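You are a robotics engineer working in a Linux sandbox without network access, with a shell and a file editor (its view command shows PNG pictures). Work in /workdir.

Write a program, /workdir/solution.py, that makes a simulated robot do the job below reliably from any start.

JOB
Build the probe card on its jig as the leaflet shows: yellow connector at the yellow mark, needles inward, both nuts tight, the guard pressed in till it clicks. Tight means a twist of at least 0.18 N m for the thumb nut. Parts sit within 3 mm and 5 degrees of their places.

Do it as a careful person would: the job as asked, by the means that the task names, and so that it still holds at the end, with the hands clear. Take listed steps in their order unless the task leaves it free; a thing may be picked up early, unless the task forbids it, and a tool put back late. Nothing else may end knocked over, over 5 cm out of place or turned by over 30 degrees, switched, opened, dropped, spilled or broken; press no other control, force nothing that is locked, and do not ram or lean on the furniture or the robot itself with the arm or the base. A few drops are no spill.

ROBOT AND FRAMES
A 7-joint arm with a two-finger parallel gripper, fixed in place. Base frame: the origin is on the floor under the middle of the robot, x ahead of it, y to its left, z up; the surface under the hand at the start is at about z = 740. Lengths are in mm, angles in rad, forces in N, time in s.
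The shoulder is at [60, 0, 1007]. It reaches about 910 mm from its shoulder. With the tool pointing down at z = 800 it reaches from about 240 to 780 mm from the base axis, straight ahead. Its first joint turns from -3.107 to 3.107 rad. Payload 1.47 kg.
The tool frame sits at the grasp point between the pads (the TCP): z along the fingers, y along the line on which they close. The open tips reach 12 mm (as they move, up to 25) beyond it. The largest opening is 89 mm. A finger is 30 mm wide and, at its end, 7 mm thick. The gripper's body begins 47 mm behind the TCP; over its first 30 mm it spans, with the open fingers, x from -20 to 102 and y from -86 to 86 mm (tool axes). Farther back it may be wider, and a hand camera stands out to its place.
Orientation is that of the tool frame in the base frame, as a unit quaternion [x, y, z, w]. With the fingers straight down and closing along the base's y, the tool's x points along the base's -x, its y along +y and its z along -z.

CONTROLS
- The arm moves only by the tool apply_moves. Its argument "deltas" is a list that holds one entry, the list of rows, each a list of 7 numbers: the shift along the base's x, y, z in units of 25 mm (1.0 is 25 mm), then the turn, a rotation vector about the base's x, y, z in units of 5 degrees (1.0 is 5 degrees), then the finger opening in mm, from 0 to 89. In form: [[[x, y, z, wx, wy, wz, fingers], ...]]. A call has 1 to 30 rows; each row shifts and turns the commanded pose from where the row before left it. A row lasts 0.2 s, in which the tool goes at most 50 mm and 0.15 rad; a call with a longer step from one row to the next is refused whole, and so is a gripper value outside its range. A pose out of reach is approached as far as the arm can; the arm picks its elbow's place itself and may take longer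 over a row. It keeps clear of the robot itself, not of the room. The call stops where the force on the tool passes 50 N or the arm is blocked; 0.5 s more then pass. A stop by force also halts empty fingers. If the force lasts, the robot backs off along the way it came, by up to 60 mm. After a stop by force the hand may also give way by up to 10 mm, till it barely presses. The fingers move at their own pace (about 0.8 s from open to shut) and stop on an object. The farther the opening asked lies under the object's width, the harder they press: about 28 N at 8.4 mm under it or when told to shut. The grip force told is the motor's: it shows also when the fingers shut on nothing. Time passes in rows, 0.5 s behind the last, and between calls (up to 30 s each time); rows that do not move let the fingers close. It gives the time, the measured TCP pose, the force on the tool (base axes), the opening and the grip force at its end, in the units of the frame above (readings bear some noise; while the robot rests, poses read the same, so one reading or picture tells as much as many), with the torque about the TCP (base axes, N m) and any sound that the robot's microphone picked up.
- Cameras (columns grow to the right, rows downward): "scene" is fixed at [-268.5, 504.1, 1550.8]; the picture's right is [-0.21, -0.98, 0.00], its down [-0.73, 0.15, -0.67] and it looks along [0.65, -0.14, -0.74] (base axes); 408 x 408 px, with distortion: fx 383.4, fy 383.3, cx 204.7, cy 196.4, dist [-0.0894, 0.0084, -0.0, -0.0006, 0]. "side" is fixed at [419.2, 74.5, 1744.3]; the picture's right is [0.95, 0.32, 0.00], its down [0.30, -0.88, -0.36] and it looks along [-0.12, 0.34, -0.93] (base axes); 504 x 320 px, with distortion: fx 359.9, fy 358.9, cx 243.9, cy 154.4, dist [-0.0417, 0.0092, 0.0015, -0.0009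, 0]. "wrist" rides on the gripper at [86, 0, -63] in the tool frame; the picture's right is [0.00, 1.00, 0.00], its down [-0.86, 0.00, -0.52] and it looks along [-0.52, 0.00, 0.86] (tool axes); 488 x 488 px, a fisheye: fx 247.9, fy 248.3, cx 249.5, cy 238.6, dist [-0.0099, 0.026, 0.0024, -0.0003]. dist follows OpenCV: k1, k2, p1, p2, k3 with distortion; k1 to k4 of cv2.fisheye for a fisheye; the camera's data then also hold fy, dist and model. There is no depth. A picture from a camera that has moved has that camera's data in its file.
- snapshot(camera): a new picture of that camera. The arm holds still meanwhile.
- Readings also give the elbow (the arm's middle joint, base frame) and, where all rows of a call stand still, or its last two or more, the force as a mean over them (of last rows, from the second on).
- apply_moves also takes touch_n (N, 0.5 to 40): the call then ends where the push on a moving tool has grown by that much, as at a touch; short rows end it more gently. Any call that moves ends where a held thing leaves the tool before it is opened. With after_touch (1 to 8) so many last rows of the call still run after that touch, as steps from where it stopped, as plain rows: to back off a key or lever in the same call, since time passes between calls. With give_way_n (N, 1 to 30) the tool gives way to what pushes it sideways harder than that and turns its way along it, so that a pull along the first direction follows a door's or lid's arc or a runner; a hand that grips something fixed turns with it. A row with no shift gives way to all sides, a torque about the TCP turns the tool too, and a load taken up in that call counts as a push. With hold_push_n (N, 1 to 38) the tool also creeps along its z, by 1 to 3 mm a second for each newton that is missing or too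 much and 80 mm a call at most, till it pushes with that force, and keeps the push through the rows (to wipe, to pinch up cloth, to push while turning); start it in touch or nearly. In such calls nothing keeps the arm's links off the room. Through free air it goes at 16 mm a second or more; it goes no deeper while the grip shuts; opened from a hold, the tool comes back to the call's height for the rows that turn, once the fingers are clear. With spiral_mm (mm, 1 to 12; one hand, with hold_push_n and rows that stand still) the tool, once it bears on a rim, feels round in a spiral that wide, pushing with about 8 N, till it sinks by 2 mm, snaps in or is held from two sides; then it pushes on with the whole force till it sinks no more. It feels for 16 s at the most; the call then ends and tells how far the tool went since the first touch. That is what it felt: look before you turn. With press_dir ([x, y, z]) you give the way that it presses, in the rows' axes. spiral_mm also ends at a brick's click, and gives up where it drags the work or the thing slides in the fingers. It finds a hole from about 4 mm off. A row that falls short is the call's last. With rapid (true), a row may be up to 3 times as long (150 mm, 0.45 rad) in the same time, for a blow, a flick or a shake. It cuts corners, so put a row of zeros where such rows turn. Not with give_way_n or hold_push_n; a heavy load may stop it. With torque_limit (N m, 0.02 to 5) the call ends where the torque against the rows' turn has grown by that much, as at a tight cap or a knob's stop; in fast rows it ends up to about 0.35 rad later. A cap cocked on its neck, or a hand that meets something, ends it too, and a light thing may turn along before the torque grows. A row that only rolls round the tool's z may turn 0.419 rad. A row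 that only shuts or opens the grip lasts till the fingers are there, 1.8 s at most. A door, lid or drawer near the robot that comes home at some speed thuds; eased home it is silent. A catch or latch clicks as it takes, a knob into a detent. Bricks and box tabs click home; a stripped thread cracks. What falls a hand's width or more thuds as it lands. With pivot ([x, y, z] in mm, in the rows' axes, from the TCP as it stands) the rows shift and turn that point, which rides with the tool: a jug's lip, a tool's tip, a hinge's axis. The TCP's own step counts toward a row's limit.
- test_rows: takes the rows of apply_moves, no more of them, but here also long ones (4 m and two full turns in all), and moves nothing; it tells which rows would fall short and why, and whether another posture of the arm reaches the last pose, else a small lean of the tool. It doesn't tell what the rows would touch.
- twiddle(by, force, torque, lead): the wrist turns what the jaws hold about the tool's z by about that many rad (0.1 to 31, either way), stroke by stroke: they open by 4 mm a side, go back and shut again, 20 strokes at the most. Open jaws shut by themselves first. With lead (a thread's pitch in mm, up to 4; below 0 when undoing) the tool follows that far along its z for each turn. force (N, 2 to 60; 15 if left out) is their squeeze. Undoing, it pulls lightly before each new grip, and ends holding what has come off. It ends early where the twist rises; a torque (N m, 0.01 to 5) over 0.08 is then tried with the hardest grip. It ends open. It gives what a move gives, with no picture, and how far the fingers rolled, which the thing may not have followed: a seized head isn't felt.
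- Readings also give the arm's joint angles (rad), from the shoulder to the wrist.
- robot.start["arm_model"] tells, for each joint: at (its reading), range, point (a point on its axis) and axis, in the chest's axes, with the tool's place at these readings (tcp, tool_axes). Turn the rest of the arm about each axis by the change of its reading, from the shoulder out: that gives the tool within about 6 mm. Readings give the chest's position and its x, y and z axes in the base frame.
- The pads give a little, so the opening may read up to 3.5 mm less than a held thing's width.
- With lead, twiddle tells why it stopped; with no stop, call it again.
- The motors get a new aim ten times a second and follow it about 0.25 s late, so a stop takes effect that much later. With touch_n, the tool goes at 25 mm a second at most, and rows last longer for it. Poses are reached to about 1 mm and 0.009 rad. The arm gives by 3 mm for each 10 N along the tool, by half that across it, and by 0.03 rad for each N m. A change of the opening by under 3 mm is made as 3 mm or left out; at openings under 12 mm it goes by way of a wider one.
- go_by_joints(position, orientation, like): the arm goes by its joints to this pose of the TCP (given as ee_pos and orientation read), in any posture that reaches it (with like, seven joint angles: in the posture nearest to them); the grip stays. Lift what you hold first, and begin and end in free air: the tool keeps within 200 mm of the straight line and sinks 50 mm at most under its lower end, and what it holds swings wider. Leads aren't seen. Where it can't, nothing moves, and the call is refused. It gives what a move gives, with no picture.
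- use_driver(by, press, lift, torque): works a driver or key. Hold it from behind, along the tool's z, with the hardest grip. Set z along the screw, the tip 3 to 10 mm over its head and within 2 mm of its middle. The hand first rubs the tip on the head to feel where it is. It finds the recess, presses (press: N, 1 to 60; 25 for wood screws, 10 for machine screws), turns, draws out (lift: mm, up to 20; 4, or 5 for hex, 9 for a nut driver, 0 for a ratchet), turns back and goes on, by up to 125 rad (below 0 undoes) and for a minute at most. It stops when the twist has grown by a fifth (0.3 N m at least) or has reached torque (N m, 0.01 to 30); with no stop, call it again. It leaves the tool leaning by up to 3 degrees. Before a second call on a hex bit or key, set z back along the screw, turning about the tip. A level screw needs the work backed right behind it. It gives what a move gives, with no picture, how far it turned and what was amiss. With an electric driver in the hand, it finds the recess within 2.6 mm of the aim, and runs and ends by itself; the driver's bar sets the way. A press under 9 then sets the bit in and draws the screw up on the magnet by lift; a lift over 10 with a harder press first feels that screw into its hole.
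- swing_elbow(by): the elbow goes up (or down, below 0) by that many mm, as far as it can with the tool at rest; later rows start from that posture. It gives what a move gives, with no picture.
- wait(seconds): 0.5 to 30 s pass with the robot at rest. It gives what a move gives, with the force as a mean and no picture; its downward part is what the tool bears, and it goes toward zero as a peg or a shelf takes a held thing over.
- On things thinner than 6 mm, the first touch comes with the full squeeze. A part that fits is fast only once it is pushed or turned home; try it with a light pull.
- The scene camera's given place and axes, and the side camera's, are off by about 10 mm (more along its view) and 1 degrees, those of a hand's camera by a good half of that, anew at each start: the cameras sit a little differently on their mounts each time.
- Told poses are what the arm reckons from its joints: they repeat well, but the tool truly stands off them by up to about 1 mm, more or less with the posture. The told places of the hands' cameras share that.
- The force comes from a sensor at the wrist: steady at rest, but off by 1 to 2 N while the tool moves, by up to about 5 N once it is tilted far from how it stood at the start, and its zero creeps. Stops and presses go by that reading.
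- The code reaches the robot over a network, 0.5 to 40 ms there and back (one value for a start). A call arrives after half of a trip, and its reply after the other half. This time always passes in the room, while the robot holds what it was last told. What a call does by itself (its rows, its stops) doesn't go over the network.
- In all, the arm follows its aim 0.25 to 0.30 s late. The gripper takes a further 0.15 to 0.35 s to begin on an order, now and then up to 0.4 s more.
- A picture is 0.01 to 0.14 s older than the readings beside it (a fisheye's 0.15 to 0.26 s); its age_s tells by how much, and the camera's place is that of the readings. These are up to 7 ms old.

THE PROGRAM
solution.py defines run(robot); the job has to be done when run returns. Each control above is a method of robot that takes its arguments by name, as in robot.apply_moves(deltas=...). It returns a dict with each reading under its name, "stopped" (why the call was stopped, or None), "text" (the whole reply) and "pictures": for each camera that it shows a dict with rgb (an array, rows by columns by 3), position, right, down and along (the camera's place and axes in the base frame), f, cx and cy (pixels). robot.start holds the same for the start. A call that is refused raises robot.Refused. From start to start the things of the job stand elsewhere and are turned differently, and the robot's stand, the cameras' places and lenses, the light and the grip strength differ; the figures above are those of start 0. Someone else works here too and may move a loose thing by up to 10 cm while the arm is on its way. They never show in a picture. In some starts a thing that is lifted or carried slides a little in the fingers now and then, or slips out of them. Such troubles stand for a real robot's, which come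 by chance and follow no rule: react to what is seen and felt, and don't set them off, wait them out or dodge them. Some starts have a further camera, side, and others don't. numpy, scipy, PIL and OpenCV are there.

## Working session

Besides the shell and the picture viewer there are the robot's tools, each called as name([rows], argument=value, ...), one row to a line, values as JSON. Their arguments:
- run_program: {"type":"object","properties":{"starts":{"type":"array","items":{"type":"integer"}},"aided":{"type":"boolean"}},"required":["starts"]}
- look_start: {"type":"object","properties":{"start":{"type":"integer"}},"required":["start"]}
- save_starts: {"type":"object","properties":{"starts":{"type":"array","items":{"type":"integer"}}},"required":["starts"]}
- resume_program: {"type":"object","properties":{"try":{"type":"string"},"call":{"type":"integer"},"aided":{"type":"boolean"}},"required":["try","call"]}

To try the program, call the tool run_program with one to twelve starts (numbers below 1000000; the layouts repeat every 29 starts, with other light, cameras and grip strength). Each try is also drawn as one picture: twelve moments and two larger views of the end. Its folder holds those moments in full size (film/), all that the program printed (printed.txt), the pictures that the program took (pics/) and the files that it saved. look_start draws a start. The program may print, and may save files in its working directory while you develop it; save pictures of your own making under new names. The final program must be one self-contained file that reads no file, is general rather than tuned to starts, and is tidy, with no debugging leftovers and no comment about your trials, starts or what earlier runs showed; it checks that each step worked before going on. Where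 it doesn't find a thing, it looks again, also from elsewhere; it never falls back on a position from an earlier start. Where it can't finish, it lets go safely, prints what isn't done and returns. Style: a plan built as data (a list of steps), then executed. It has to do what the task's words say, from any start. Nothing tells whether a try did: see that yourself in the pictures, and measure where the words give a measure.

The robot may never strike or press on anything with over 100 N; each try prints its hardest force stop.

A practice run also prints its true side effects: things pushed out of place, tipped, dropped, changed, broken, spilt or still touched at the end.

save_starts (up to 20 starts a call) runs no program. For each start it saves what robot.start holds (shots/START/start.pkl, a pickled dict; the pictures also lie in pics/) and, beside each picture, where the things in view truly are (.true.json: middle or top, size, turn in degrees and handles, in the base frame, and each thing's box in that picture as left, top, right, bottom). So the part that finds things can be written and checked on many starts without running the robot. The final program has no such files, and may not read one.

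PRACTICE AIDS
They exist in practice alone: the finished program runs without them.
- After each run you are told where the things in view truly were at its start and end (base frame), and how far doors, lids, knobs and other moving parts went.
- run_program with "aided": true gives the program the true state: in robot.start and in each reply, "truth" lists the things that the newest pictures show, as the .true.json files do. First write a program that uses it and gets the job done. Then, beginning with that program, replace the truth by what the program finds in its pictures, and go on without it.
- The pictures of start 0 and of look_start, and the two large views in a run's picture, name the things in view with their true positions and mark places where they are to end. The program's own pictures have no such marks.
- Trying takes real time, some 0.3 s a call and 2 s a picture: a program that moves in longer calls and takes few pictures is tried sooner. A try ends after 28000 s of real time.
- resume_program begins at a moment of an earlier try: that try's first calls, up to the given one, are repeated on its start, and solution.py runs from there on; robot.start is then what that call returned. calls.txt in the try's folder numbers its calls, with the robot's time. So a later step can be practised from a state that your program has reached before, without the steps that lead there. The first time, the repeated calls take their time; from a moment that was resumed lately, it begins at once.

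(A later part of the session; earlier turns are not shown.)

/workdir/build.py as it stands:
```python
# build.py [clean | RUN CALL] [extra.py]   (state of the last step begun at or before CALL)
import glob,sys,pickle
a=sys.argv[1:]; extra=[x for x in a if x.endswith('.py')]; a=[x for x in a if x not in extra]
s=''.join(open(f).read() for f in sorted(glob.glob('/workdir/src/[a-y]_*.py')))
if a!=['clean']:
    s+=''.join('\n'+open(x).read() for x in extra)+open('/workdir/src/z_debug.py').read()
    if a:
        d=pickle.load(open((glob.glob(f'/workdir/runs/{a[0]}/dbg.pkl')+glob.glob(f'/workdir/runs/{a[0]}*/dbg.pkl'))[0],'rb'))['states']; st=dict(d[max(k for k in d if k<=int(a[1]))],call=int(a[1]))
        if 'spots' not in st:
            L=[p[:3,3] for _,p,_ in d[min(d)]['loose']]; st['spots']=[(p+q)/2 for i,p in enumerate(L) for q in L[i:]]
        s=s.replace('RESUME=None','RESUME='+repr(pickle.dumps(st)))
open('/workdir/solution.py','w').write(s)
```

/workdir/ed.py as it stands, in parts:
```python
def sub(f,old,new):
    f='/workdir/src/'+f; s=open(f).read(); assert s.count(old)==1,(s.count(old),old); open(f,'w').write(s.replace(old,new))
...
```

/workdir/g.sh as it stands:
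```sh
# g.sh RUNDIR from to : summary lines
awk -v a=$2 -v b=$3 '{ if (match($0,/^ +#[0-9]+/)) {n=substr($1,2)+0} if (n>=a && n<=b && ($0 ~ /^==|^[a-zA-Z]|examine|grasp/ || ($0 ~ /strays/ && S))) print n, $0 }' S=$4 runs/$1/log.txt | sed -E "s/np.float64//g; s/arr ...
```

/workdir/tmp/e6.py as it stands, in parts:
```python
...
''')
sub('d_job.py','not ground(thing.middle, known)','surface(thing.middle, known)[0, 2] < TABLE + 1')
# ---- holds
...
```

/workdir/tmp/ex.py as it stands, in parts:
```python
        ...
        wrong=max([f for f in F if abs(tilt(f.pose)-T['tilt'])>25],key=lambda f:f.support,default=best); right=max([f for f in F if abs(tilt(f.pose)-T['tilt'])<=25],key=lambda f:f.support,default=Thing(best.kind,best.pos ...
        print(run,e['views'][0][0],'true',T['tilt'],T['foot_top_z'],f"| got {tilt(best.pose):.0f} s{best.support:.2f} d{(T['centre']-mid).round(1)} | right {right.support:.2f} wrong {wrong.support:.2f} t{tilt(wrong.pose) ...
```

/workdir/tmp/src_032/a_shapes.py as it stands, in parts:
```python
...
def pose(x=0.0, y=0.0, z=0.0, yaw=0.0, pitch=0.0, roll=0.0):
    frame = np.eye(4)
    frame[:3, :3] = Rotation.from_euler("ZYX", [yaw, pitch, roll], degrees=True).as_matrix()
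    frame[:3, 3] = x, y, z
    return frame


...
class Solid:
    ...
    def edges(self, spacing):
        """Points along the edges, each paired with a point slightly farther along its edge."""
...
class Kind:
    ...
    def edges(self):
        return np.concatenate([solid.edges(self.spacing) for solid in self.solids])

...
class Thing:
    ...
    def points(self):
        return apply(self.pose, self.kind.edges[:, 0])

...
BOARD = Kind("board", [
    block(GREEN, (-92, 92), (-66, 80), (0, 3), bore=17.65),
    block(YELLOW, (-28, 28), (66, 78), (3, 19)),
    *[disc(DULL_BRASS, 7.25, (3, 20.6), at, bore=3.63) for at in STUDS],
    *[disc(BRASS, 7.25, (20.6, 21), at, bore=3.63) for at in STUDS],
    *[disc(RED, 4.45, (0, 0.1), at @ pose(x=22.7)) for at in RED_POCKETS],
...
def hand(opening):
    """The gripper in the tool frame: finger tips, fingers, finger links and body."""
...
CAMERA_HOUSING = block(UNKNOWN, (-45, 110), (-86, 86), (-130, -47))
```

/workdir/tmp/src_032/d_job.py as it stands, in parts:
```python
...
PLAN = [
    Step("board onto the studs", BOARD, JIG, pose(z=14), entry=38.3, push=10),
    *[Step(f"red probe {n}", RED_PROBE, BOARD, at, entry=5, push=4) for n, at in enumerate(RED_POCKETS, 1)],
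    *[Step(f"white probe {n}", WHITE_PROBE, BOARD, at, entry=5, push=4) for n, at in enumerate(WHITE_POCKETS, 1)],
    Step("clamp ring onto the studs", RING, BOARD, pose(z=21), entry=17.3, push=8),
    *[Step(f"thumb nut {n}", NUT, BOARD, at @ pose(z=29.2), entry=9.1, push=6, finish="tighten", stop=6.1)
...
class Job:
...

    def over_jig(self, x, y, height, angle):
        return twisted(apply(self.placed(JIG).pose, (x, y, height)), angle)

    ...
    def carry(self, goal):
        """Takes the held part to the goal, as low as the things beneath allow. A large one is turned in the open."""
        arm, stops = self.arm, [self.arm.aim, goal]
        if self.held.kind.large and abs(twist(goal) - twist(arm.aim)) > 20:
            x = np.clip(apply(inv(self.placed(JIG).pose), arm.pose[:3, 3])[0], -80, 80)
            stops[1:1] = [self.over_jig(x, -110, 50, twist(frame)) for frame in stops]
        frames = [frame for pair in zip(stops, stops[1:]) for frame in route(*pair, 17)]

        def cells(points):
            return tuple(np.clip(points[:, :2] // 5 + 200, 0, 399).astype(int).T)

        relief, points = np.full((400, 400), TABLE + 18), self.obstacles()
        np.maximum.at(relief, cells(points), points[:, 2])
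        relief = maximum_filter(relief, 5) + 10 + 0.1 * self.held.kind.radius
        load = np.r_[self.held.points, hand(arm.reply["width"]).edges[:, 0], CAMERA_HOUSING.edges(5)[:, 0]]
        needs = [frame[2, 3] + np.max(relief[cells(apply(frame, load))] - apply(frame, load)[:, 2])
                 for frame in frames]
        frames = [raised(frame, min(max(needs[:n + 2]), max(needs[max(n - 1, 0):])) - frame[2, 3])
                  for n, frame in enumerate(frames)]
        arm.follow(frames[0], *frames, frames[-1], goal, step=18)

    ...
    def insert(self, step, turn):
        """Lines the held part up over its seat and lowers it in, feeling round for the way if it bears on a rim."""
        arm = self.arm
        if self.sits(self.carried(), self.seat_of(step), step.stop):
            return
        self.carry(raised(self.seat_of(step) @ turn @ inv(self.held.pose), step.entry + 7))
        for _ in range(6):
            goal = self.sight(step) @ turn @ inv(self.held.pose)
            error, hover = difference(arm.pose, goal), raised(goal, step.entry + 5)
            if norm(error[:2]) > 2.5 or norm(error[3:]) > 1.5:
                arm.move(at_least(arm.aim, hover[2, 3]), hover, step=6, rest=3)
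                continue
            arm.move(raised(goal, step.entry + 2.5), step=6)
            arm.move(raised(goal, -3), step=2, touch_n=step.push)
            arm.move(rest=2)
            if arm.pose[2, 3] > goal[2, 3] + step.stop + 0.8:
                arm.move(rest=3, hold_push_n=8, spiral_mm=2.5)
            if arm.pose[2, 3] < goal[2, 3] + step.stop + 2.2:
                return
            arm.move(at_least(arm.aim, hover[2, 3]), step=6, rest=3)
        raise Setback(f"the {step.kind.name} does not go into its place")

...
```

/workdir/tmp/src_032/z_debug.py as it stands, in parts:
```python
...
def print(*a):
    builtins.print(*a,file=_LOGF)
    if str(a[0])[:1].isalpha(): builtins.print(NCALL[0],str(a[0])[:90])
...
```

View /workdir/tmp/chk.png

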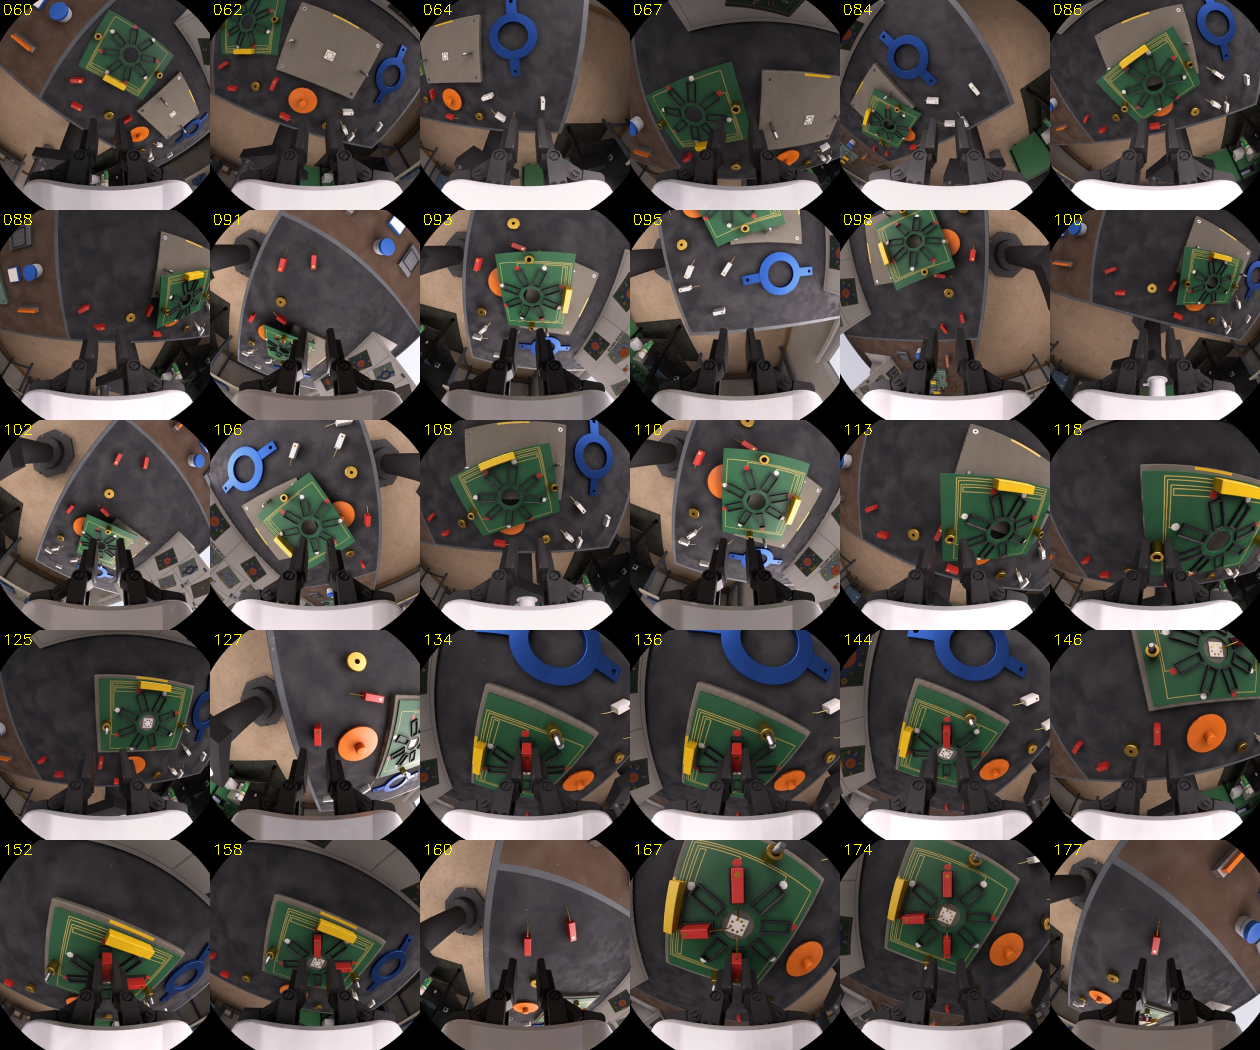

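```bash
cd /workdir && cat > tmp/onlyboard.py <<'E'
del PLAN[1:]
E
cat tmp/nonut.py; cat > tmp/onlyboard.py <<'E'
_ck=Job.check
def _check(s,step):
    _ck(s,step)
    if step.kind is BOARD: raise SystemExit
Job.check=_check
E
python3 build.py tmp/onlyboard.py
```

```text
Job.tighten=Job.let_go
for _s in PLAN:
    if _s.kind is NUT: _s.seat=_s.seat@pose(z=6.1); _s.entry-=6.1; _s.stop=0
```

run_program(starts=[111], aided=true)

```text
start 111: the program ran to its end; ended at 185 s after 86 calls; force stops 0; side effects: none; picture: runs/034_start111/film.png
truly, at the start (base frame, mm): probe board middle [368.0, 661.0, 751.0], turned 141.0 degrees; red probe middle [345.0, 380.0, 749.0], turned 127.0 degrees; white probe middle [498.0, 342.0, 749.0], turned -24.0 degrees; red probe middle [353.0, 478.0, 749.0], turned 34.0 degrees; white probe middle [484.0, 282.0, 749.0], turned -82.0 degrees; red probe middle [231.0, 608.0, 749.0], turned -7.0 degrees; white probe middle [595.0, 220.0, 749.0], turned 52.0 degrees; red probe middle [219.0, 541.0, 749.0], turned -33.0 degrees; white probe middle [505.0, 237.0, 749.0], turned -136.0 degrees; clamp ring middle [656.0, 397.0, 744.0], turned -129.0 degrees; thumb nut middle [312.0, 503.0, 747.0], turned -90.0 degrees; thumb nut middle [437.0, 316.0, 747.0], turned 29.0 degrees; needle guard middle [408.0, 413.0, 753.0], turned -43.0 degrees
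truly, at the end (base frame, mm): probe board middle [514.0, 500.0, 765.0], turned -45.0 degrees; red probe middle [345.0, 380.0, 749.0], turned 127.0 degrees; white probe middle [498.0, 342.0, 749.0], turned -24.0 degrees; red probe middle [353.0, 478.0, 749.0], turned 34.0 degrees; white probe middle [484.0, 282.0, 749.0], turned -82.0 degrees; red probe middle [231.0, 608.0, 749.0], turned -7.0 degrees; white probe middle [595.0, 220.0, 749.0], turned 52.0 degrees; red probe middle [234.0, 563.0, 749.0], turned 45.0 degrees; white probe middle [505.0, 237.0, 749.0], turned -136.0 degrees; clamp ring middle [656.0, 397.0, 744.0], turned -129.0 degrees; thumb nut middle [312.0, 503.0, 747.0], turned -90.0 degrees; thumb nut middle [437.0, 316.0, 747.0], turned 29.0 degrees; needle guard middle [408.0, 413.0, 753.0], turned -43.0 degrees; probe card leaflet middle [695.0, 677.0, 873.0], turned -42.0 degrees
43 board onto the studs: the board does not go into its place
86 exit
86 END calls 86 pics 30 real 343s
```

```bash
cd /workdir && sed -n '/== board/,$p' runs/034_start111/log.txt | sed -E "s/np.float64//g; s/array//; s/'foot_top_z'/z/; s/'//g; s/ +/ /g; s/\.([0-9])[0-9]/.\1/g" | grep -v "^ *\(red\|white\|thumb\|guard\|clamp\|board [01]\)" | cut -c1-210 | head -75
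```

```text
== board onto the studs after call 23 t=40.6
 #24 apply17 p[432.6, 614.5, 825.1] w25.6 F[-0.2, 0.1, 0.1] q3,7 0.26,0.53,e1120 
 search pic25 board sup 0.9 at [372.1 665.5 740.3 140.9 -0.0 0.0] d [-0.0 0.6 0.3 -0.1 -0.0 0.0] TRUE [ 0.3 -0.8 0.1] {yaw: 141.0, tilt: 0, z: [740.0, 761.0]}
 grasp board [ -79.3 2.5 31.4 -105. -6. 180. ] twist 23 tilt 6 strain 0.0
 #26 apply2 p[432.6, 613.1, 793.8] w25.6 F[-1.1, 0.1, 0.0] q3,7 0.28,0.5,e1111 
 #27 apply5 {touch_n: 5} p[433.2, 614.1, 772.7] w25.6 F[-0.5, 0.7, 0.0] q3,7 0.21,0.53,e1101 
 #28 apply2 p[432.5, 614.0, 772.1] w14.4 F[-0.4, 1.0, 0.1] q3,7 0.21,0.53,e1101 
 #29 apply30 p[374.7, 472.7, 845.4] w13.9 F[-0.2, 0.2, -1.7] q3,7 0.64,-0.65,e1237 
 #30 apply30 p[454.9, 551.3, 831.7] w13.9 F[0.3, 0.7, -1.8] q3,7 0.77,-2.44,e1097 
 #31 apply3 p[454.3, 551.7, 830.9] w13.9 F[-0.6, 0.4, -1.7] q3,7 0.76,-2.44,e1097 
 fit pic32 board sup 0.2 at [510.8 495.4 797.1 -42.3 1.2 -4.8] d [ 0.4 2.3 -1.9 2.7 1.2 -4.9 ] TRUE [-1.2 5.7 -2.5] {yaw: -38.0, tilt: 7, z: [780.0, 828.0]}
 fit pic32 board sup 0.1 at [509.3 492.7 795.5 -47.5 0.5 0.3] d [ 1.3 -0.5 0.4 -2.4 0.6 0.3] TRUE [-3.3 9.1 -2.1] {yaw: -38.0, tilt: 7, z: [780.0, 828.0]}
 fit pic32 board sup 0.1 at [510.5 493.0 791.9 -47.6 -1.3 -3.3] d [ 1.9 0.5 0.8 -2.5 -1.2 -3.4 ] TRUE [-3.5 7.1 2.5 ] {yaw: -38.0, tilt: 7, z: [780.0, 828.0]}
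 search pic32 board sup 0.7 at [513.0 498.9 794.9 -38.6 2.7 -6.7] d [-0.4 6.3 -4.1 6.4 2.7 -6.7] TRUE [-0.1 1.1 -0.4] {yaw: -38.0, tilt: 7, z: [780.0, 828.0]}
 fit pic32 jig sup 0.9 at [508.6 494.1 740. -45.0 -0.0 0.0] d [-0.3 -0.5 -0. 0.1 -0.0 0.0] no truth
 #33 apply9 p[452.0, 550.1, 829.3] w13.9 F[-0.3, 0.3, -0.5] q3,7 0.79,-2.2,e1135 
 fit pic34 board sup 0.7 at [510.6 493.9 792.6 -43.9 -0.1 -2.0] d [ 0.7 2.0 -4.2 0.6 -0.1 -1.9] TRUE [-0.3 0.6 0.1] {yaw: -44.0, tilt: 2, z: [789.0, 816.0]}
 fit pic34 board sup 0.7 at [510.6 493.9 792.6 -43.9 -0.1 -2.0] d [ 0.7 2.0 -0.2 0.6 -0.1 -1.9] TRUE [-0.3 0.6 0.1] {yaw: -44.0, tilt: 2, z: [789.0, 816.0]}
 fit pic34 board sup 0.7 at [510.6 493.9 792.6 -43.9 -0.1 -2.0] d [ 0.7 2.0 3.7 0.6 -0.1 -1.9] TRUE [-0.3 0.6 0.1] {yaw: -44.0, tilt: 2, z: [789.0, 816.0]}
 fit pic34 jig sup 0.7 at [508.1 493.7 739.9 -45.1 -0.0 0. ] d [-0.4 -1.1 -0.0 0.0 -0.0 0.0] no truth
 #35 apply6 p[450.1, 549.8, 833.7] w13.9 F[1.9, -0.8, -2.2] q3,7 0.74,-2.28,e1145 
 fit pic36 board sup 0.7 at [507.4 493.6 792.4 -45. 3.1 -2.5] d [-0.7 -0.5 -4.2 0.1 2.9 -2.5 ] TRUE [-1.1 0.8 0.4] {yaw: -45.0, tilt: 4, z: [783.0, 822.0]}
 fit pic36 board sup 0.7 at [507.4 493.6 792.3 -45. 3.1 -2.5] d [-0.7 -0.5 -0.2 0.1 2.9 -2.5] TRUE [-1.1 0.8 0.4] {yaw: -45.0, tilt: 4, z: [783.0, 822.0]}
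 fit pic36 board sup 0.7 at [507.5 493.6 792.3 -45.0 3.1 -2.5] d [-0.7 -0.5 3.7 0.1 2.9 -2.5 ] TRUE [-1.1 0.8 0.4] {yaw: -45.0, tilt: 4, z: [783.0, 822.0]}
 fit pic36 jig sup 0.8 at [508.0 493.2 739.9 -45.2 0.0 0.0] d [-0.2 -1.5 -0.0 -0.0 0.0 0.0] no truth
 #37 apply6 p[447.9, 549.3, 833.4] w13.9 F[1.6, -1.3, -2.7] q3,7 0.7,-2.12,e1155 
 fit pic38 board sup 0.7 at [507.1 493.3 792.2 -44.7 2.9 -2.7] d [-0.8 -0.0 -4.1 0.3 2.8 -2.6] TRUE [-0.3 0.7 -0.4] {yaw: -44.0, tilt: 4, z: [783.0, 822.0]}
 fit pic38 board sup 0.7 at [507.1 493.3 792.2 -44.7 2.9 -2.7] d [-0.8 -0.0 -0.1 0.3 2.8 -2.6] TRUE [-0.3 0.7 -0.3] {yaw: -44.0, tilt: 4, z: [783.0, 822.0]}
 fit pic38 board sup 0.7 at [507.1 493.3 792.2 -44.7 2.9 -2.7] d [-0.8 -0.0 3.8 0.3 2.8 -2.6] TRUE [-0.3 0.7 -0.3] {yaw: -44.0, tilt: 4, z: [783.0, 822.0]}
 fit pic38 jig sup 0.9 at [508.9 494.5 740.0 -45.1 -0.0 0.0] d [-0.4 -0.0 0.0 0.0 -0.0 0.0] no truth
 #39 apply6 p[447.9, 550.5, 833.8] w14.4 F[1.8, -1.2, -2.6] q3,7 0.72,-2.13,e1162 
 fit pic40 board sup 0.7 at [507.5 493.9 792.7 -45.1 3.1 -5.1 ] d [-1.2 -1.4 -4.2 -0.1 3.1 -5.0] TRUE [-0.2 0.9 -0.5] {yaw: -45.0, tilt: 6, z: [780.0, 825.0]}
 fit pic40 board sup 0.7 at [507.6 493.9 792.7 -45.1 3.1 -5.1 ] d [-1.2 -1.3 -0.2 -0.1 3.1 -5.0] TRUE [-0.3 0.9 -0.5] {yaw: -45.0, tilt: 6, z: [780.0, 825.0]}
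 fit pic40 board sup 0.7 at [507.8 493.8 792.5 -45.1 3.0 -5.1] d [-1.0 -1.3 3.4 -0.1 3.0 -5.1] TRUE [-0.4 0.8 -0.2] {yaw: -45.0, tilt: 6, z: [780.0, 825.0]}
 fit pic40 jig sup 0.9 at [508.8 494.6 740.0 -45.1 -0.0 0.0] d [-0.5 0.0 0.0 0.0 -0.0 0.0] no truth
 #41 apply8 p[445.6, 550.2, 832.5] w14.4 F[2.3, -2.1, -2.4] q3,7 0.65,-2.0,e1176 
 fit pic42 board sup 0.8 at [507.5 493.9 792.5 -45.1 2.9 -4.4] d [-0.5 -1.5 -3.5 -0.1 2.7 -4.3] TRUE [-0.2 1.0 -0.4] {yaw: -45.0, tilt: 5, z: [781.0, 823.0]}
 fit pic42 board sup 0.8 at [507.6 493.9 792.5 -45.1 2.9 -4.4] d [-0.5 -1.5 0.4 -0.1 2.7 -4.3] TRUE [-0.3 1.0 -0.4 ] {yaw: -45.0, tilt: 5, z: [781.0, 823.0]}
 fit pic42 board sup 0.3 at [513.1 493.9 788.4 -46.0 0.6 -0.7] d [ 3.3 2.4 0.3 -0.9 0.3 -0.6] TRUE [-3.9 -2.3 3.0] {yaw: -45.0, tilt: 5, z: [781.0, 823.0]}
 fit pic42 jig sup 0.9 at [508.9 494.5 740.1 -45.0 -0.0 0.0] d [-0.4 0.0 0.1 0.1 -0.0 0.0] no truth
 #43 apply7 p[443.8, 549.7, 831.9] w14.4 F[2.3, -2.4, -2.5] q3,7 0.68,-1.96,e1184 
board onto the studs: the board does not go into its place
 #44 apply30 p[373.7, 475.1, 887.2] w13.9 F[-0.5, 0.6, -2.4] q3,7 0.58,-0.59,e1248 
 #45 apply30 p[431.2, 614.8, 783.5] w13.9 F[-0.2, 0.3, -0.1] q3,7 0.26,0.51,e1109 
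 #46 apply2 p[431.5, 614.8, 783.5] w13.9 F[0.1, 0.0, -0.4] q3,7 0.26,0.5,e1106 
 #47 apply27 {touch_n: 3} p[431.3, 615.2, 783.5] w13.9 F[-0.1, -0.3, 0.3] q3,7 0.26,0.5,e1105 stopped in row 3: the force on the tool changed by as much as was asked; the commanded pos 
 #48 apply2 p[431.3, 615.2, 783.5] w24.4 F[-0.2, -0.2, 0.0] q3,7 0.26,0.5,e1105 
 #49 apply2 p[431.5, 615.0, 835.2] w24.4 F[-0.5, 0.3, -0.2] q3,7 0.25,0.55,e1123 
 #50 apply17 p[607.6, 295.9, 920.4] w19.6 F[-0.3, -0.2, -0.3] q3,7 -0.0,1.78,e1227 
 #52 apply11 p[459.8, 444.5, 920.0] w19.6 F[-0.2, 0.2, 0.0] q3,7 0.05,1.75,e1245 
 #54 apply11 p[312.0, 594.6, 920.1] w19.6 F[-0.6, -0.1, 0.0] q3,7 0.1,1.82,e1205 
 #56 apply19 p[312.4, 593.9, 920.5] w19.6 F[-0.3, 0.0, -0.3] q3,7 0.55,-0.18,e1199 
 #58 apply10 p[459.4, 444.9, 920.7] w19.6 F[-0.2, 0.2, -0.3] q3,7 0.49,-0.21,e1239 
 #60 apply11 p[607.1, 296.1, 920.4] w19.6 F[-0.5, -0.3, -0.6] q3,7 0.32,-0.2,e1224 
 take_stock 2.2s 
== board onto the studs after call 61 t=124.9
 #62 apply29 p[292.4, 696.8, 825.4] w25.6 F[-0.6, 0.3, -0.1] q3,7 0.73,-2.68,e1074 
 search pic63 board sup 0.8 at [361.5 655.4 740.2 147.7 0.0 -0.0] d [ 0.6 -0.0 0. -0.0 0.0 -0.0] TRUE [ 0.1 -0.5 0.2] {yaw: 148.0, tilt: 0, z: [740.0, 761.0]}
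 grasp board [ 80. 2.6 31.4 90. 6. 180. ] twist -166 tilt 6 strain 2.3
 #64 apply2 p[292.8, 696.3, 793.8] w25.6 F[-0.3, 0.3, 0.1] q3,7 0.74,-2.67,e1066 
 #65 apply5 {touch_n: 5} p[292.2, 696.5, 771.7] w25.6 F[-0.7, 0.2, -0.2] q3,7 0.72,-2.62,e1057 
 #66 apply2 p[292.1, 696.5, 771.8] w14.8 F[-0.8, 0.3, -0.2] q3,7 0.72,-2.62,e1057 
 #67 apply30 p[374.3, 472.9, 846.3] w14.8 F[-0.3, -0.1, -1.8] q3,7 0.85,-1.79,e1226 
 #68 apply30 p[503.7, 449.2, 845.3] w14.8 F[-0.2, -0.1, -1.9] q3,7 0.36,0.04,e1187 
 #69 apply9 p[568.3, 438.1, 831.2] w14.8 F[-0.1, -0.1, -2.0] q3,7 0.21,0.04,e1124 
 fit pic70 board sup 0.9 at [506.4 487.5 798.7 -42.1 -0.8 -3. ] d [ 1.8 -6.5 -0.5 2.9 -0.6 -2.8] TRUE [-0.8 0.3 0.1] {yaw: -42.0, tilt: 3, z: [793.0, 824.0]}
 fit pic70 board sup 0.2 at [507.7 491.4 794.0 -44.7 2.8 3.7 ] d [-0. -2.8 -1.1 0.4 3.1 3.7] TRUE [-0.2 -1.9 4.1] {yaw: -42.0, tilt: 3, z: [793.0, 824.0]}
 fit pic70 board sup 0.1 at [510.6 492.7 792.9 -43.3 -0.7 -0.8] d [ 1.1 0.1 1.7 1.8 -0.5 -0.7] TRUE [-0.4 -6.0 5.5] {yaw: -42.0, tilt: 3, z: [793.0, 824.0]}
 fit pic70 jig sup 0.7 at [509.4 494.5 739.9 -45.1 -0.0 -0.0] d [-0.1 0.3 -0.0 0.1 -0. -0.0] no truth
 #71 apply7 p[568.5, 440.3, 828.8] w14.8 F[-0.4, 0.4, -1.9] q3,7 0.26,0.05,e1140 
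 fit pic72 board sup 0.9 at [510.0 494.3 796.6 -45.0 -0.3 -0.1] d [-0.1 0.1 -0.2 -0.0 -0.0 -0.0] TRUE [-0.4 0.5 -0.1] {yaw: -45.0, tilt: 0, z: [796.0, 818.0]}
 fit pic72 board sup 0.9 at [510.0 494.3 796.6 -45.0 -0.3 -0.1] d [-0.1 0.1 3.7 -0.0 -0.0 -0.0] TRUE [-0.4 0.5 -0.1] {yaw: -45.0, tilt: 0, z: [796.0, 818.0]}
 fit pic72 board sup 0.2 at [509.7 492.8 786.4 -44.9 -1.3 -0.0] d [ 0.6 -1.1 -2.4 0.1 -1.0 -0.0] TRUE [-0.8 1.7 10.0] {yaw: -45.0, tilt: 0, z: [796.0, 818.0]}
 fit pic72 jig sup 0.6 at [509.4 494.4 739.9 -45.1 -0.0 -0.0] d [-0.0 0.2 -0.0 0.1 -0.0 -0.0] no truth
 #73 apply1 p[568.4, 439.9, 826.2] w14.8 F[-0.5, 0.2, -1.9] q3,7 0.29,0.02,e1139 
```

```bash
cd /workdir && cat > solution.py <<'E'
def run(robot):
    print(robot.start["text"][:1100])
E
```

```text
(no output)
```

resume_program(try="033_start111", call=59, aided=true)

```text
start 111: the program ran to its end; ended at 141 s after 0 calls; force stops 0; side effects: probe board is still touched; picture: runs/035_start111/film.png
truly, at the start (base frame, mm): probe board middle [368.0, 661.0, 751.0], turned 141.0 degrees; red probe middle [345.0, 380.0, 749.0], turned 127.0 degrees; white probe middle [498.0, 342.0, 749.0], turned -24.0 degrees; red probe middle [353.0, 478.0, 749.0], turned 34.0 degrees; white probe middle [484.0, 282.0, 749.0], turned -82.0 degrees; red probe middle [231.0, 608.0, 749.0], turned -7.0 degrees; white probe middle [595.0, 220.0, 749.0], turned 52.0 degrees; red probe middle [219.0, 541.0, 749.0], turned -33.0 degrees; white probe middle [505.0, 237.0, 749.0], turned -136.0 degrees; clamp ring middle [656.0, 397.0, 744.0], turned -129.0 degrees; thumb nut middle [312.0, 503.0, 747.0], turned -90.0 degrees; thumb nut middle [437.0, 316.0, 747.0], turned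 29.0 degrees; needle guard middle [408.0, 413.0, 753.0], turned -43.0 degrees
truly, at the end (base frame, mm): probe board middle [499.0, 503.0, 800.0], turned -49.0 degrees; red probe middle [345.0, 380.0, 749.0], turned 127.0 degrees; white probe middle [498.0, 342.0, 749.0], turned -24.0 degrees; red probe middle [353.0, 478.0, 749.0], turned 34.0 degrees; white probe middle [484.0, 282.0, 749.0], turned -82.0 degrees; red probe middle [230.0, 606.0, 749.0], turned -16.0 degrees; white probe middle [595.0, 220.0, 749.0], turned 52.0 degrees; red probe middle [219.0, 541.0, 749.0], turned -33.0 degrees; white probe middle [505.0, 237.0, 749.0], turned -136.0 degrees; clamp ring middle [656.0, 397.0, 744.0], turned -129.0 degrees; thumb nut middle [312.0, 503.0, 747.0], turned -90.0 degrees; thumb nut middle [437.0, 316.0, 747.0], turned 29.0 degrees; needle guard middle [408.0, 413.0, 753.0], turned -43.0 degrees; probe card leaflet middle [695.0, 677.0, 873.0], turned -42.0 degrees; paste pot middle [226.0, 764.0, 758.0], turned -45.0 degrees; vacuum nest middle [261.0, 863.0, 746.0], turned -45.0 degrees
time: 141.2
ee_pos: [445.0, 560.3, 833.0]
orientation: [-0.261, 0.964, -0.004, -0.052]
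force: [-20.0, 18.3, 3.6]
mean force: [-19.68, 18.02, 3.38]
ft_torque: [0.51, 0.46, -0.19]
width: 14.8
finger_force: 22.8
joint angles: [0.63, 1.126, 0.757, 0.855, -0.607, 1.426, -2.494]
elbow: [266.1, 194.9, 1098.9]
joints allow a turn about the tool's z of: [5.934, -0.524]
chest position: [-0.5, 0.4, 1007.1]
chest axes: [[1.0, 0.0, 0.0005], [0.0, 1.0, -0.0004], [-0.0005, 0.0004, 1.0]]
```

```bash
cd /workdir && export PYTHONPATH=.:tmp:$PYTHONPATH && python3 - <<'E'
from ed import *
f='d_job.py'
sub(f,'''    def over_jig(self''','''    def sag(self):
        """How far each point of the held part may sink if it swings in the fingers."""
        return 0.15 * norm(self.held.points[:, :2], axis=1)

    def over_jig(self''')
sub(f,'''        relief = maximum_filter(relief, 5) + 10 + 0.1 * self.held.kind.radius
        load = np.r_[self.held.points, hand(arm.reply["width"]).edges[:, 0], CAMERA_HOUSING.edges(5)[:, 0]]
''','''        relief = maximum_filter(relief, 5) + 11
        load = np.r_[self.held.points + np.outer(self.sag(), (0, 0, 1)),
                     hand(arm.reply["width"]).edges[:, 0], CAMERA_HOUSING.edges(5)[:, 0]]
''')
sub(f,'''inv(self.held.pose), step.entry + 7))
        for _ in range(6):''','''inv(self.held.pose), step.entry + 5 + self.sag().max()))
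        for _ in range(7):''')
sub(f,'''            if norm(error[:2]) > 2.5 or norm(error[3:]) > 1.5:''','''            if norm(error[:2]) > 2.5 or norm(error[3:]) > 1.5 or arm.pose[2, 3] > hover[2, 3] + 10:''')
E
sed -n '/def insert/,/does not go into/p' src/d_job.py; python3 build.py tmp/onlyboard.py; awk 'length>120{print FILENAME":"FNR": "length}' src/[a-d]*.py
```

```text
    def insert(self, step, turn):
        """Lines the held part up over its seat and lowers it in, feeling round for the way if it bears on a rim."""
        arm = self.arm
        if self.sits(self.carried(), self.seat_of(step), step.stop):
            return
        self.carry(raised(self.seat_of(step) @ turn @ inv(self.held.pose), step.entry + 5 + self.sag().max()))
        for _ in range(7):
            goal = self.sight(step) @ turn @ inv(self.held.pose)
            error, hover = difference(arm.pose, goal), raised(goal, step.entry + 5)
            if norm(error[:2]) > 2.5 or norm(error[3:]) > 1.5 or arm.pose[2, 3] > hover[2, 3] + 10:
                arm.move(at_least(arm.aim, hover[2, 3]), hover, step=6, rest=3)
                continue
            arm.move(raised(goal, step.entry + 2.5), step=6)
            arm.move(raised(goal, -3), step=2, touch_n=step.push)
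            arm.move(rest=2)
            if arm.pose[2, 3] > goal[2, 3] + step.stop + 0.8:
                arm.move(rest=3, hold_push_n=8, spiral_mm=2.5)
            if arm.pose[2, 3] < goal[2, 3] + step.stop + 2.2:
                return
            arm.move(at_least(arm.aim, hover[2, 3]), step=6, rest=3)
        raise Setback(f"the {step.kind.name} does not go into its place")
```

run_program(starts=[111], aided=true)

```text
start 111: the program ran to its end; ended at 89 s after 40 calls; force stops 0; side effects: none; picture: runs/036_start111/film.png
truly, at the start (base frame, mm): probe board middle [368.0, 661.0, 751.0], turned 141.0 degrees; red probe middle [345.0, 380.0, 749.0], turned 127.0 degrees; white probe middle [498.0, 342.0, 749.0], turned -24.0 degrees; red probe middle [353.0, 478.0, 749.0], turned 34.0 degrees; white probe middle [484.0, 282.0, 749.0], turned -82.0 degrees; red probe middle [231.0, 608.0, 749.0], turned -7.0 degrees; white probe middle [595.0, 220.0, 749.0], turned 52.0 degrees; red probe middle [219.0, 541.0, 749.0], turned -33.0 degrees; white probe middle [505.0, 237.0, 749.0], turned -136.0 degrees; clamp ring middle [656.0, 397.0, 744.0], turned -129.0 degrees; thumb nut middle [312.0, 503.0, 747.0], turned -90.0 degrees; thumb nut middle [437.0, 316.0, 747.0], turned 29.0 degrees; needle guard middle [408.0, 413.0, 753.0], turned -43.0 degrees
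truly, at the end (base frame, mm): probe board middle [514.0, 501.0, 765.0], turned -45.0 degrees; red probe middle [345.0, 380.0, 749.0], turned 127.0 degrees; white probe middle [498.0, 342.0, 749.0], turned -24.0 degrees; red probe middle [353.0, 478.0, 749.0], turned 34.0 degrees; white probe middle [484.0, 282.0, 749.0], turned -82.0 degrees; red probe middle [231.0, 608.0, 749.0], turned -7.0 degrees; white probe middle [595.0, 220.0, 749.0], turned 52.0 degrees; red probe middle [219.0, 541.0, 749.0], turned -33.0 degrees; white probe middle [505.0, 237.0, 749.0], turned -136.0 degrees; clamp ring middle [656.0, 397.0, 744.0], turned -129.0 degrees; thumb nut middle [312.0, 503.0, 747.0], turned -90.0 degrees; thumb nut middle [437.0, 316.0, 747.0], turned 29.0 degrees; needle guard middle [408.0, 413.0, 753.0], turned -43.0 degrees; probe card leaflet middle [695.0, 677.0, 873.0], turned -42.0 degrees; paste pot middle [226.0, 764.0, 758.0], turned -45.0 degrees; vacuum nest middle [261.0, 863.0, 746.0], turned -45.0 degrees
40 exit
40 END calls 40 pics 15 real 131s
```

```bash
cd /workdir && sed -n '/== board/,$p' runs/036_start111/log.txt | sed -E "s/np.float64//g; s/array//; s/'foot_top_z'/z/; s/'//g; s/ +/ /g; s/\.([0-9])[0-9]/.\1/g" | grep -v "^ *\(red\|white\|thumb\|guard\|clamp\|board [01]\)" | cut -c1-180 | head -50
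```

```text
== board onto the studs after call 23 t=41.3
 #24 apply17 p[432.6, 614.7, 825.5] w25.6 F[-0.4, 0.5, -0.1] q3,7 0.32,0.51,e1120 
 search pic25 board sup 0.9 at [372.0 665.3 740.1 141.1 -0.0 0.0] d [-0.3 0.2 0.2 -0.0 -0.0 0.0] TRUE [ 0.4 -1.0 0.3 ] {yaw: 141.0, tilt: 0, z: [740.0, 761.0]}
 grasp board [ -79.3 2.5 31.4 -105. -6. -180. ] twist 23 tilt 6 strain 0.0
 #26 apply2 p[433.2, 613.4, 793.3] w25.6 F[-0.5, 0.1, 0.0] q3,7 0.21,0.58,e1110 
 #27 apply5 {touch_n: 5} p[432.5, 613.5, 771.6] w25.6 F[-0.5, 0.3, 0.1] q3,7 0.24,0.52,e1102 
 #28 apply2 p[432.4, 613.6, 771.7] w14.4 F[-0.5, 0.6, 0.0] q3,7 0.24,0.53,e1102 
 #29 apply30 p[375.7, 472.7, 850.0] w13.9 F[-0.5, 0.3, -1.9] q3,7 0.65,-0.79,e1236 
 #30 apply30 p[455.0, 552.7, 856.6] w13.9 F[-0.6, 0.1, -1.9] q3,7 0.7,-2.52,e1102 
 #31 apply2 p[454.9, 552.8, 856.9] w13.9 F[-0.5, 0.5, -2.1] q3,7 0.71,-2.53,e1101 
 fit pic32 board sup 0.2 at [512.8 496.4 822.9 -42.2 0.1 -5.1] d [ 1.4 3.0 -2.2 2.5 0.0 -5.3] TRUE [-1.7 4.9 -2.3] {yaw: -38.0, tilt: 7, z: [806.0, 854.0]}
 fit pic32 board sup 0.1 at [506.9 494.7 822.9 -47.6 0.6 -0.3] d [-1.4 -2.3 1.8 -2.9 0.5 -0.6 ] TRUE [-0.3 10.9 -3.3] {yaw: -38.0, tilt: 7, z: [806.0, 854.0]}
 fit pic32 board sup 0.1 at [508.3 494.5 821.0 -47.3 -0.3 -0.8] d [-0.4 -1.4 3.9 -2.5 -0.5 -1.1 ] TRUE [-1.1 9.9 -1.3] {yaw: -38.0, tilt: 7, z: [806.0, 854.0]}
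 search pic32 board sup 0.7 at [514.0 500.1 820.3 -38.2 3.1 -6.1] d [-0.2 6.4 -4.8 6.5 3.0 -6.3] TRUE [-0.1 1. 0.1] {yaw: -38.0, tilt: 7, z: [806.0, 854.0]}
 fit pic32 jig sup 0.9 at [508.9 494.2 739.9 -44.9 0.0 0. ] d [-0.1 -0.1 -0.0 0.0 0.0 0. ] no truth
 #33 apply9 p[452.7, 551.8, 830.0] w13.9 F[-0.2, 0.3, -2.2] q3,7 0.74,-2.22,e1132 
 fit pic34 board sup 0.7 at [509.1 494.2 797.4 -44.8 0.2 0.1] d [-0.2 0.3 0.2 0.0 0.0 0.0] TRUE [-0.6 0.5 0.0] {yaw: -45.0, tilt: 0, z: [797.0, 819.0]}
 fit pic34 board sup 0.7 at [509.1 494.1 797.3 -44.9 0.2 0.1] d [-0.2 0.3 4.1 0.0 0.0 0.0] TRUE [-0.6 0.5 0.0] {yaw: -45.0, tilt: 0, z: [797.0, 819.0]}
 fit pic34 board sup 0.2 at [512.9 493.2 784.9 -45.0 -1.3 0.0] d [ 3.1 2.2 -4.2 -0.1 -1.5 -0.0] TRUE [-3.4 -1.4 12.6] {yaw: -45.0, tilt: 0, z: [797.0, 819.0]}
 fit pic34 jig sup 0.7 at [508.3 493.7 739.9 -45.0 0.0 0.0] d [-0.2 -0.8 -0.0 0.0 0.0 0.0] no truth
 #35 apply1 p[451.6, 552.0, 827.0] w13.9 F[-0.5, 0.4, -1.9] q3,7 0.72,-2.28,e1131 
 #36 apply22 {touch_n: 10} p[452.1, 552.4, 786.0] w13.9 F[-1.5, -1.5, 3.8] q3,7 0.73,-2.21,e1116 
 #37 apply2 p[452.1, 552.4, 786.0] w13.9 F[-1.3, -1.2, 3.6] q3,7 0.73,-2.29,e1116 
 #38 apply2 p[452.1, 552.4, 786.0] w24.4 F[-0.5, 0.6, -0.4] q3,7 0.73,-2.21,e1116 
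 #39 apply7 p[451.5, 551.9, 871.8] w24.4 F[-0.4, 0.1, 0.0] q3,7 0.77,-2.31,e1144 
 fit pic40 jig sup 0.9 at [509.1 494.3 740.0 -45.0 -0.0 0. ] d [-0.1 0.1 0.0 0.0 -0.0 0. ] no truth
 fit pic40 board sup 0.8 at [508.5 494.7 754.2 -45.0 -0.0 0.0] d [-0.6 -0.1 0.2 0.0 -0.0 0.0] TRUE [-0.6 1.2 0.2] {yaw: -45.0, tilt: 0, z: [754.0, 775.0]}
exit
END calls 40 pics 15 real 131s
```

```bash
cd /workdir && cp -r src tmp/src_037 && python3 build.py clean && python3 -c "import ast;ast.parse(open('solution.py').read())" && awk 'length>120' solution.py | wc -l
```

```text
0
```

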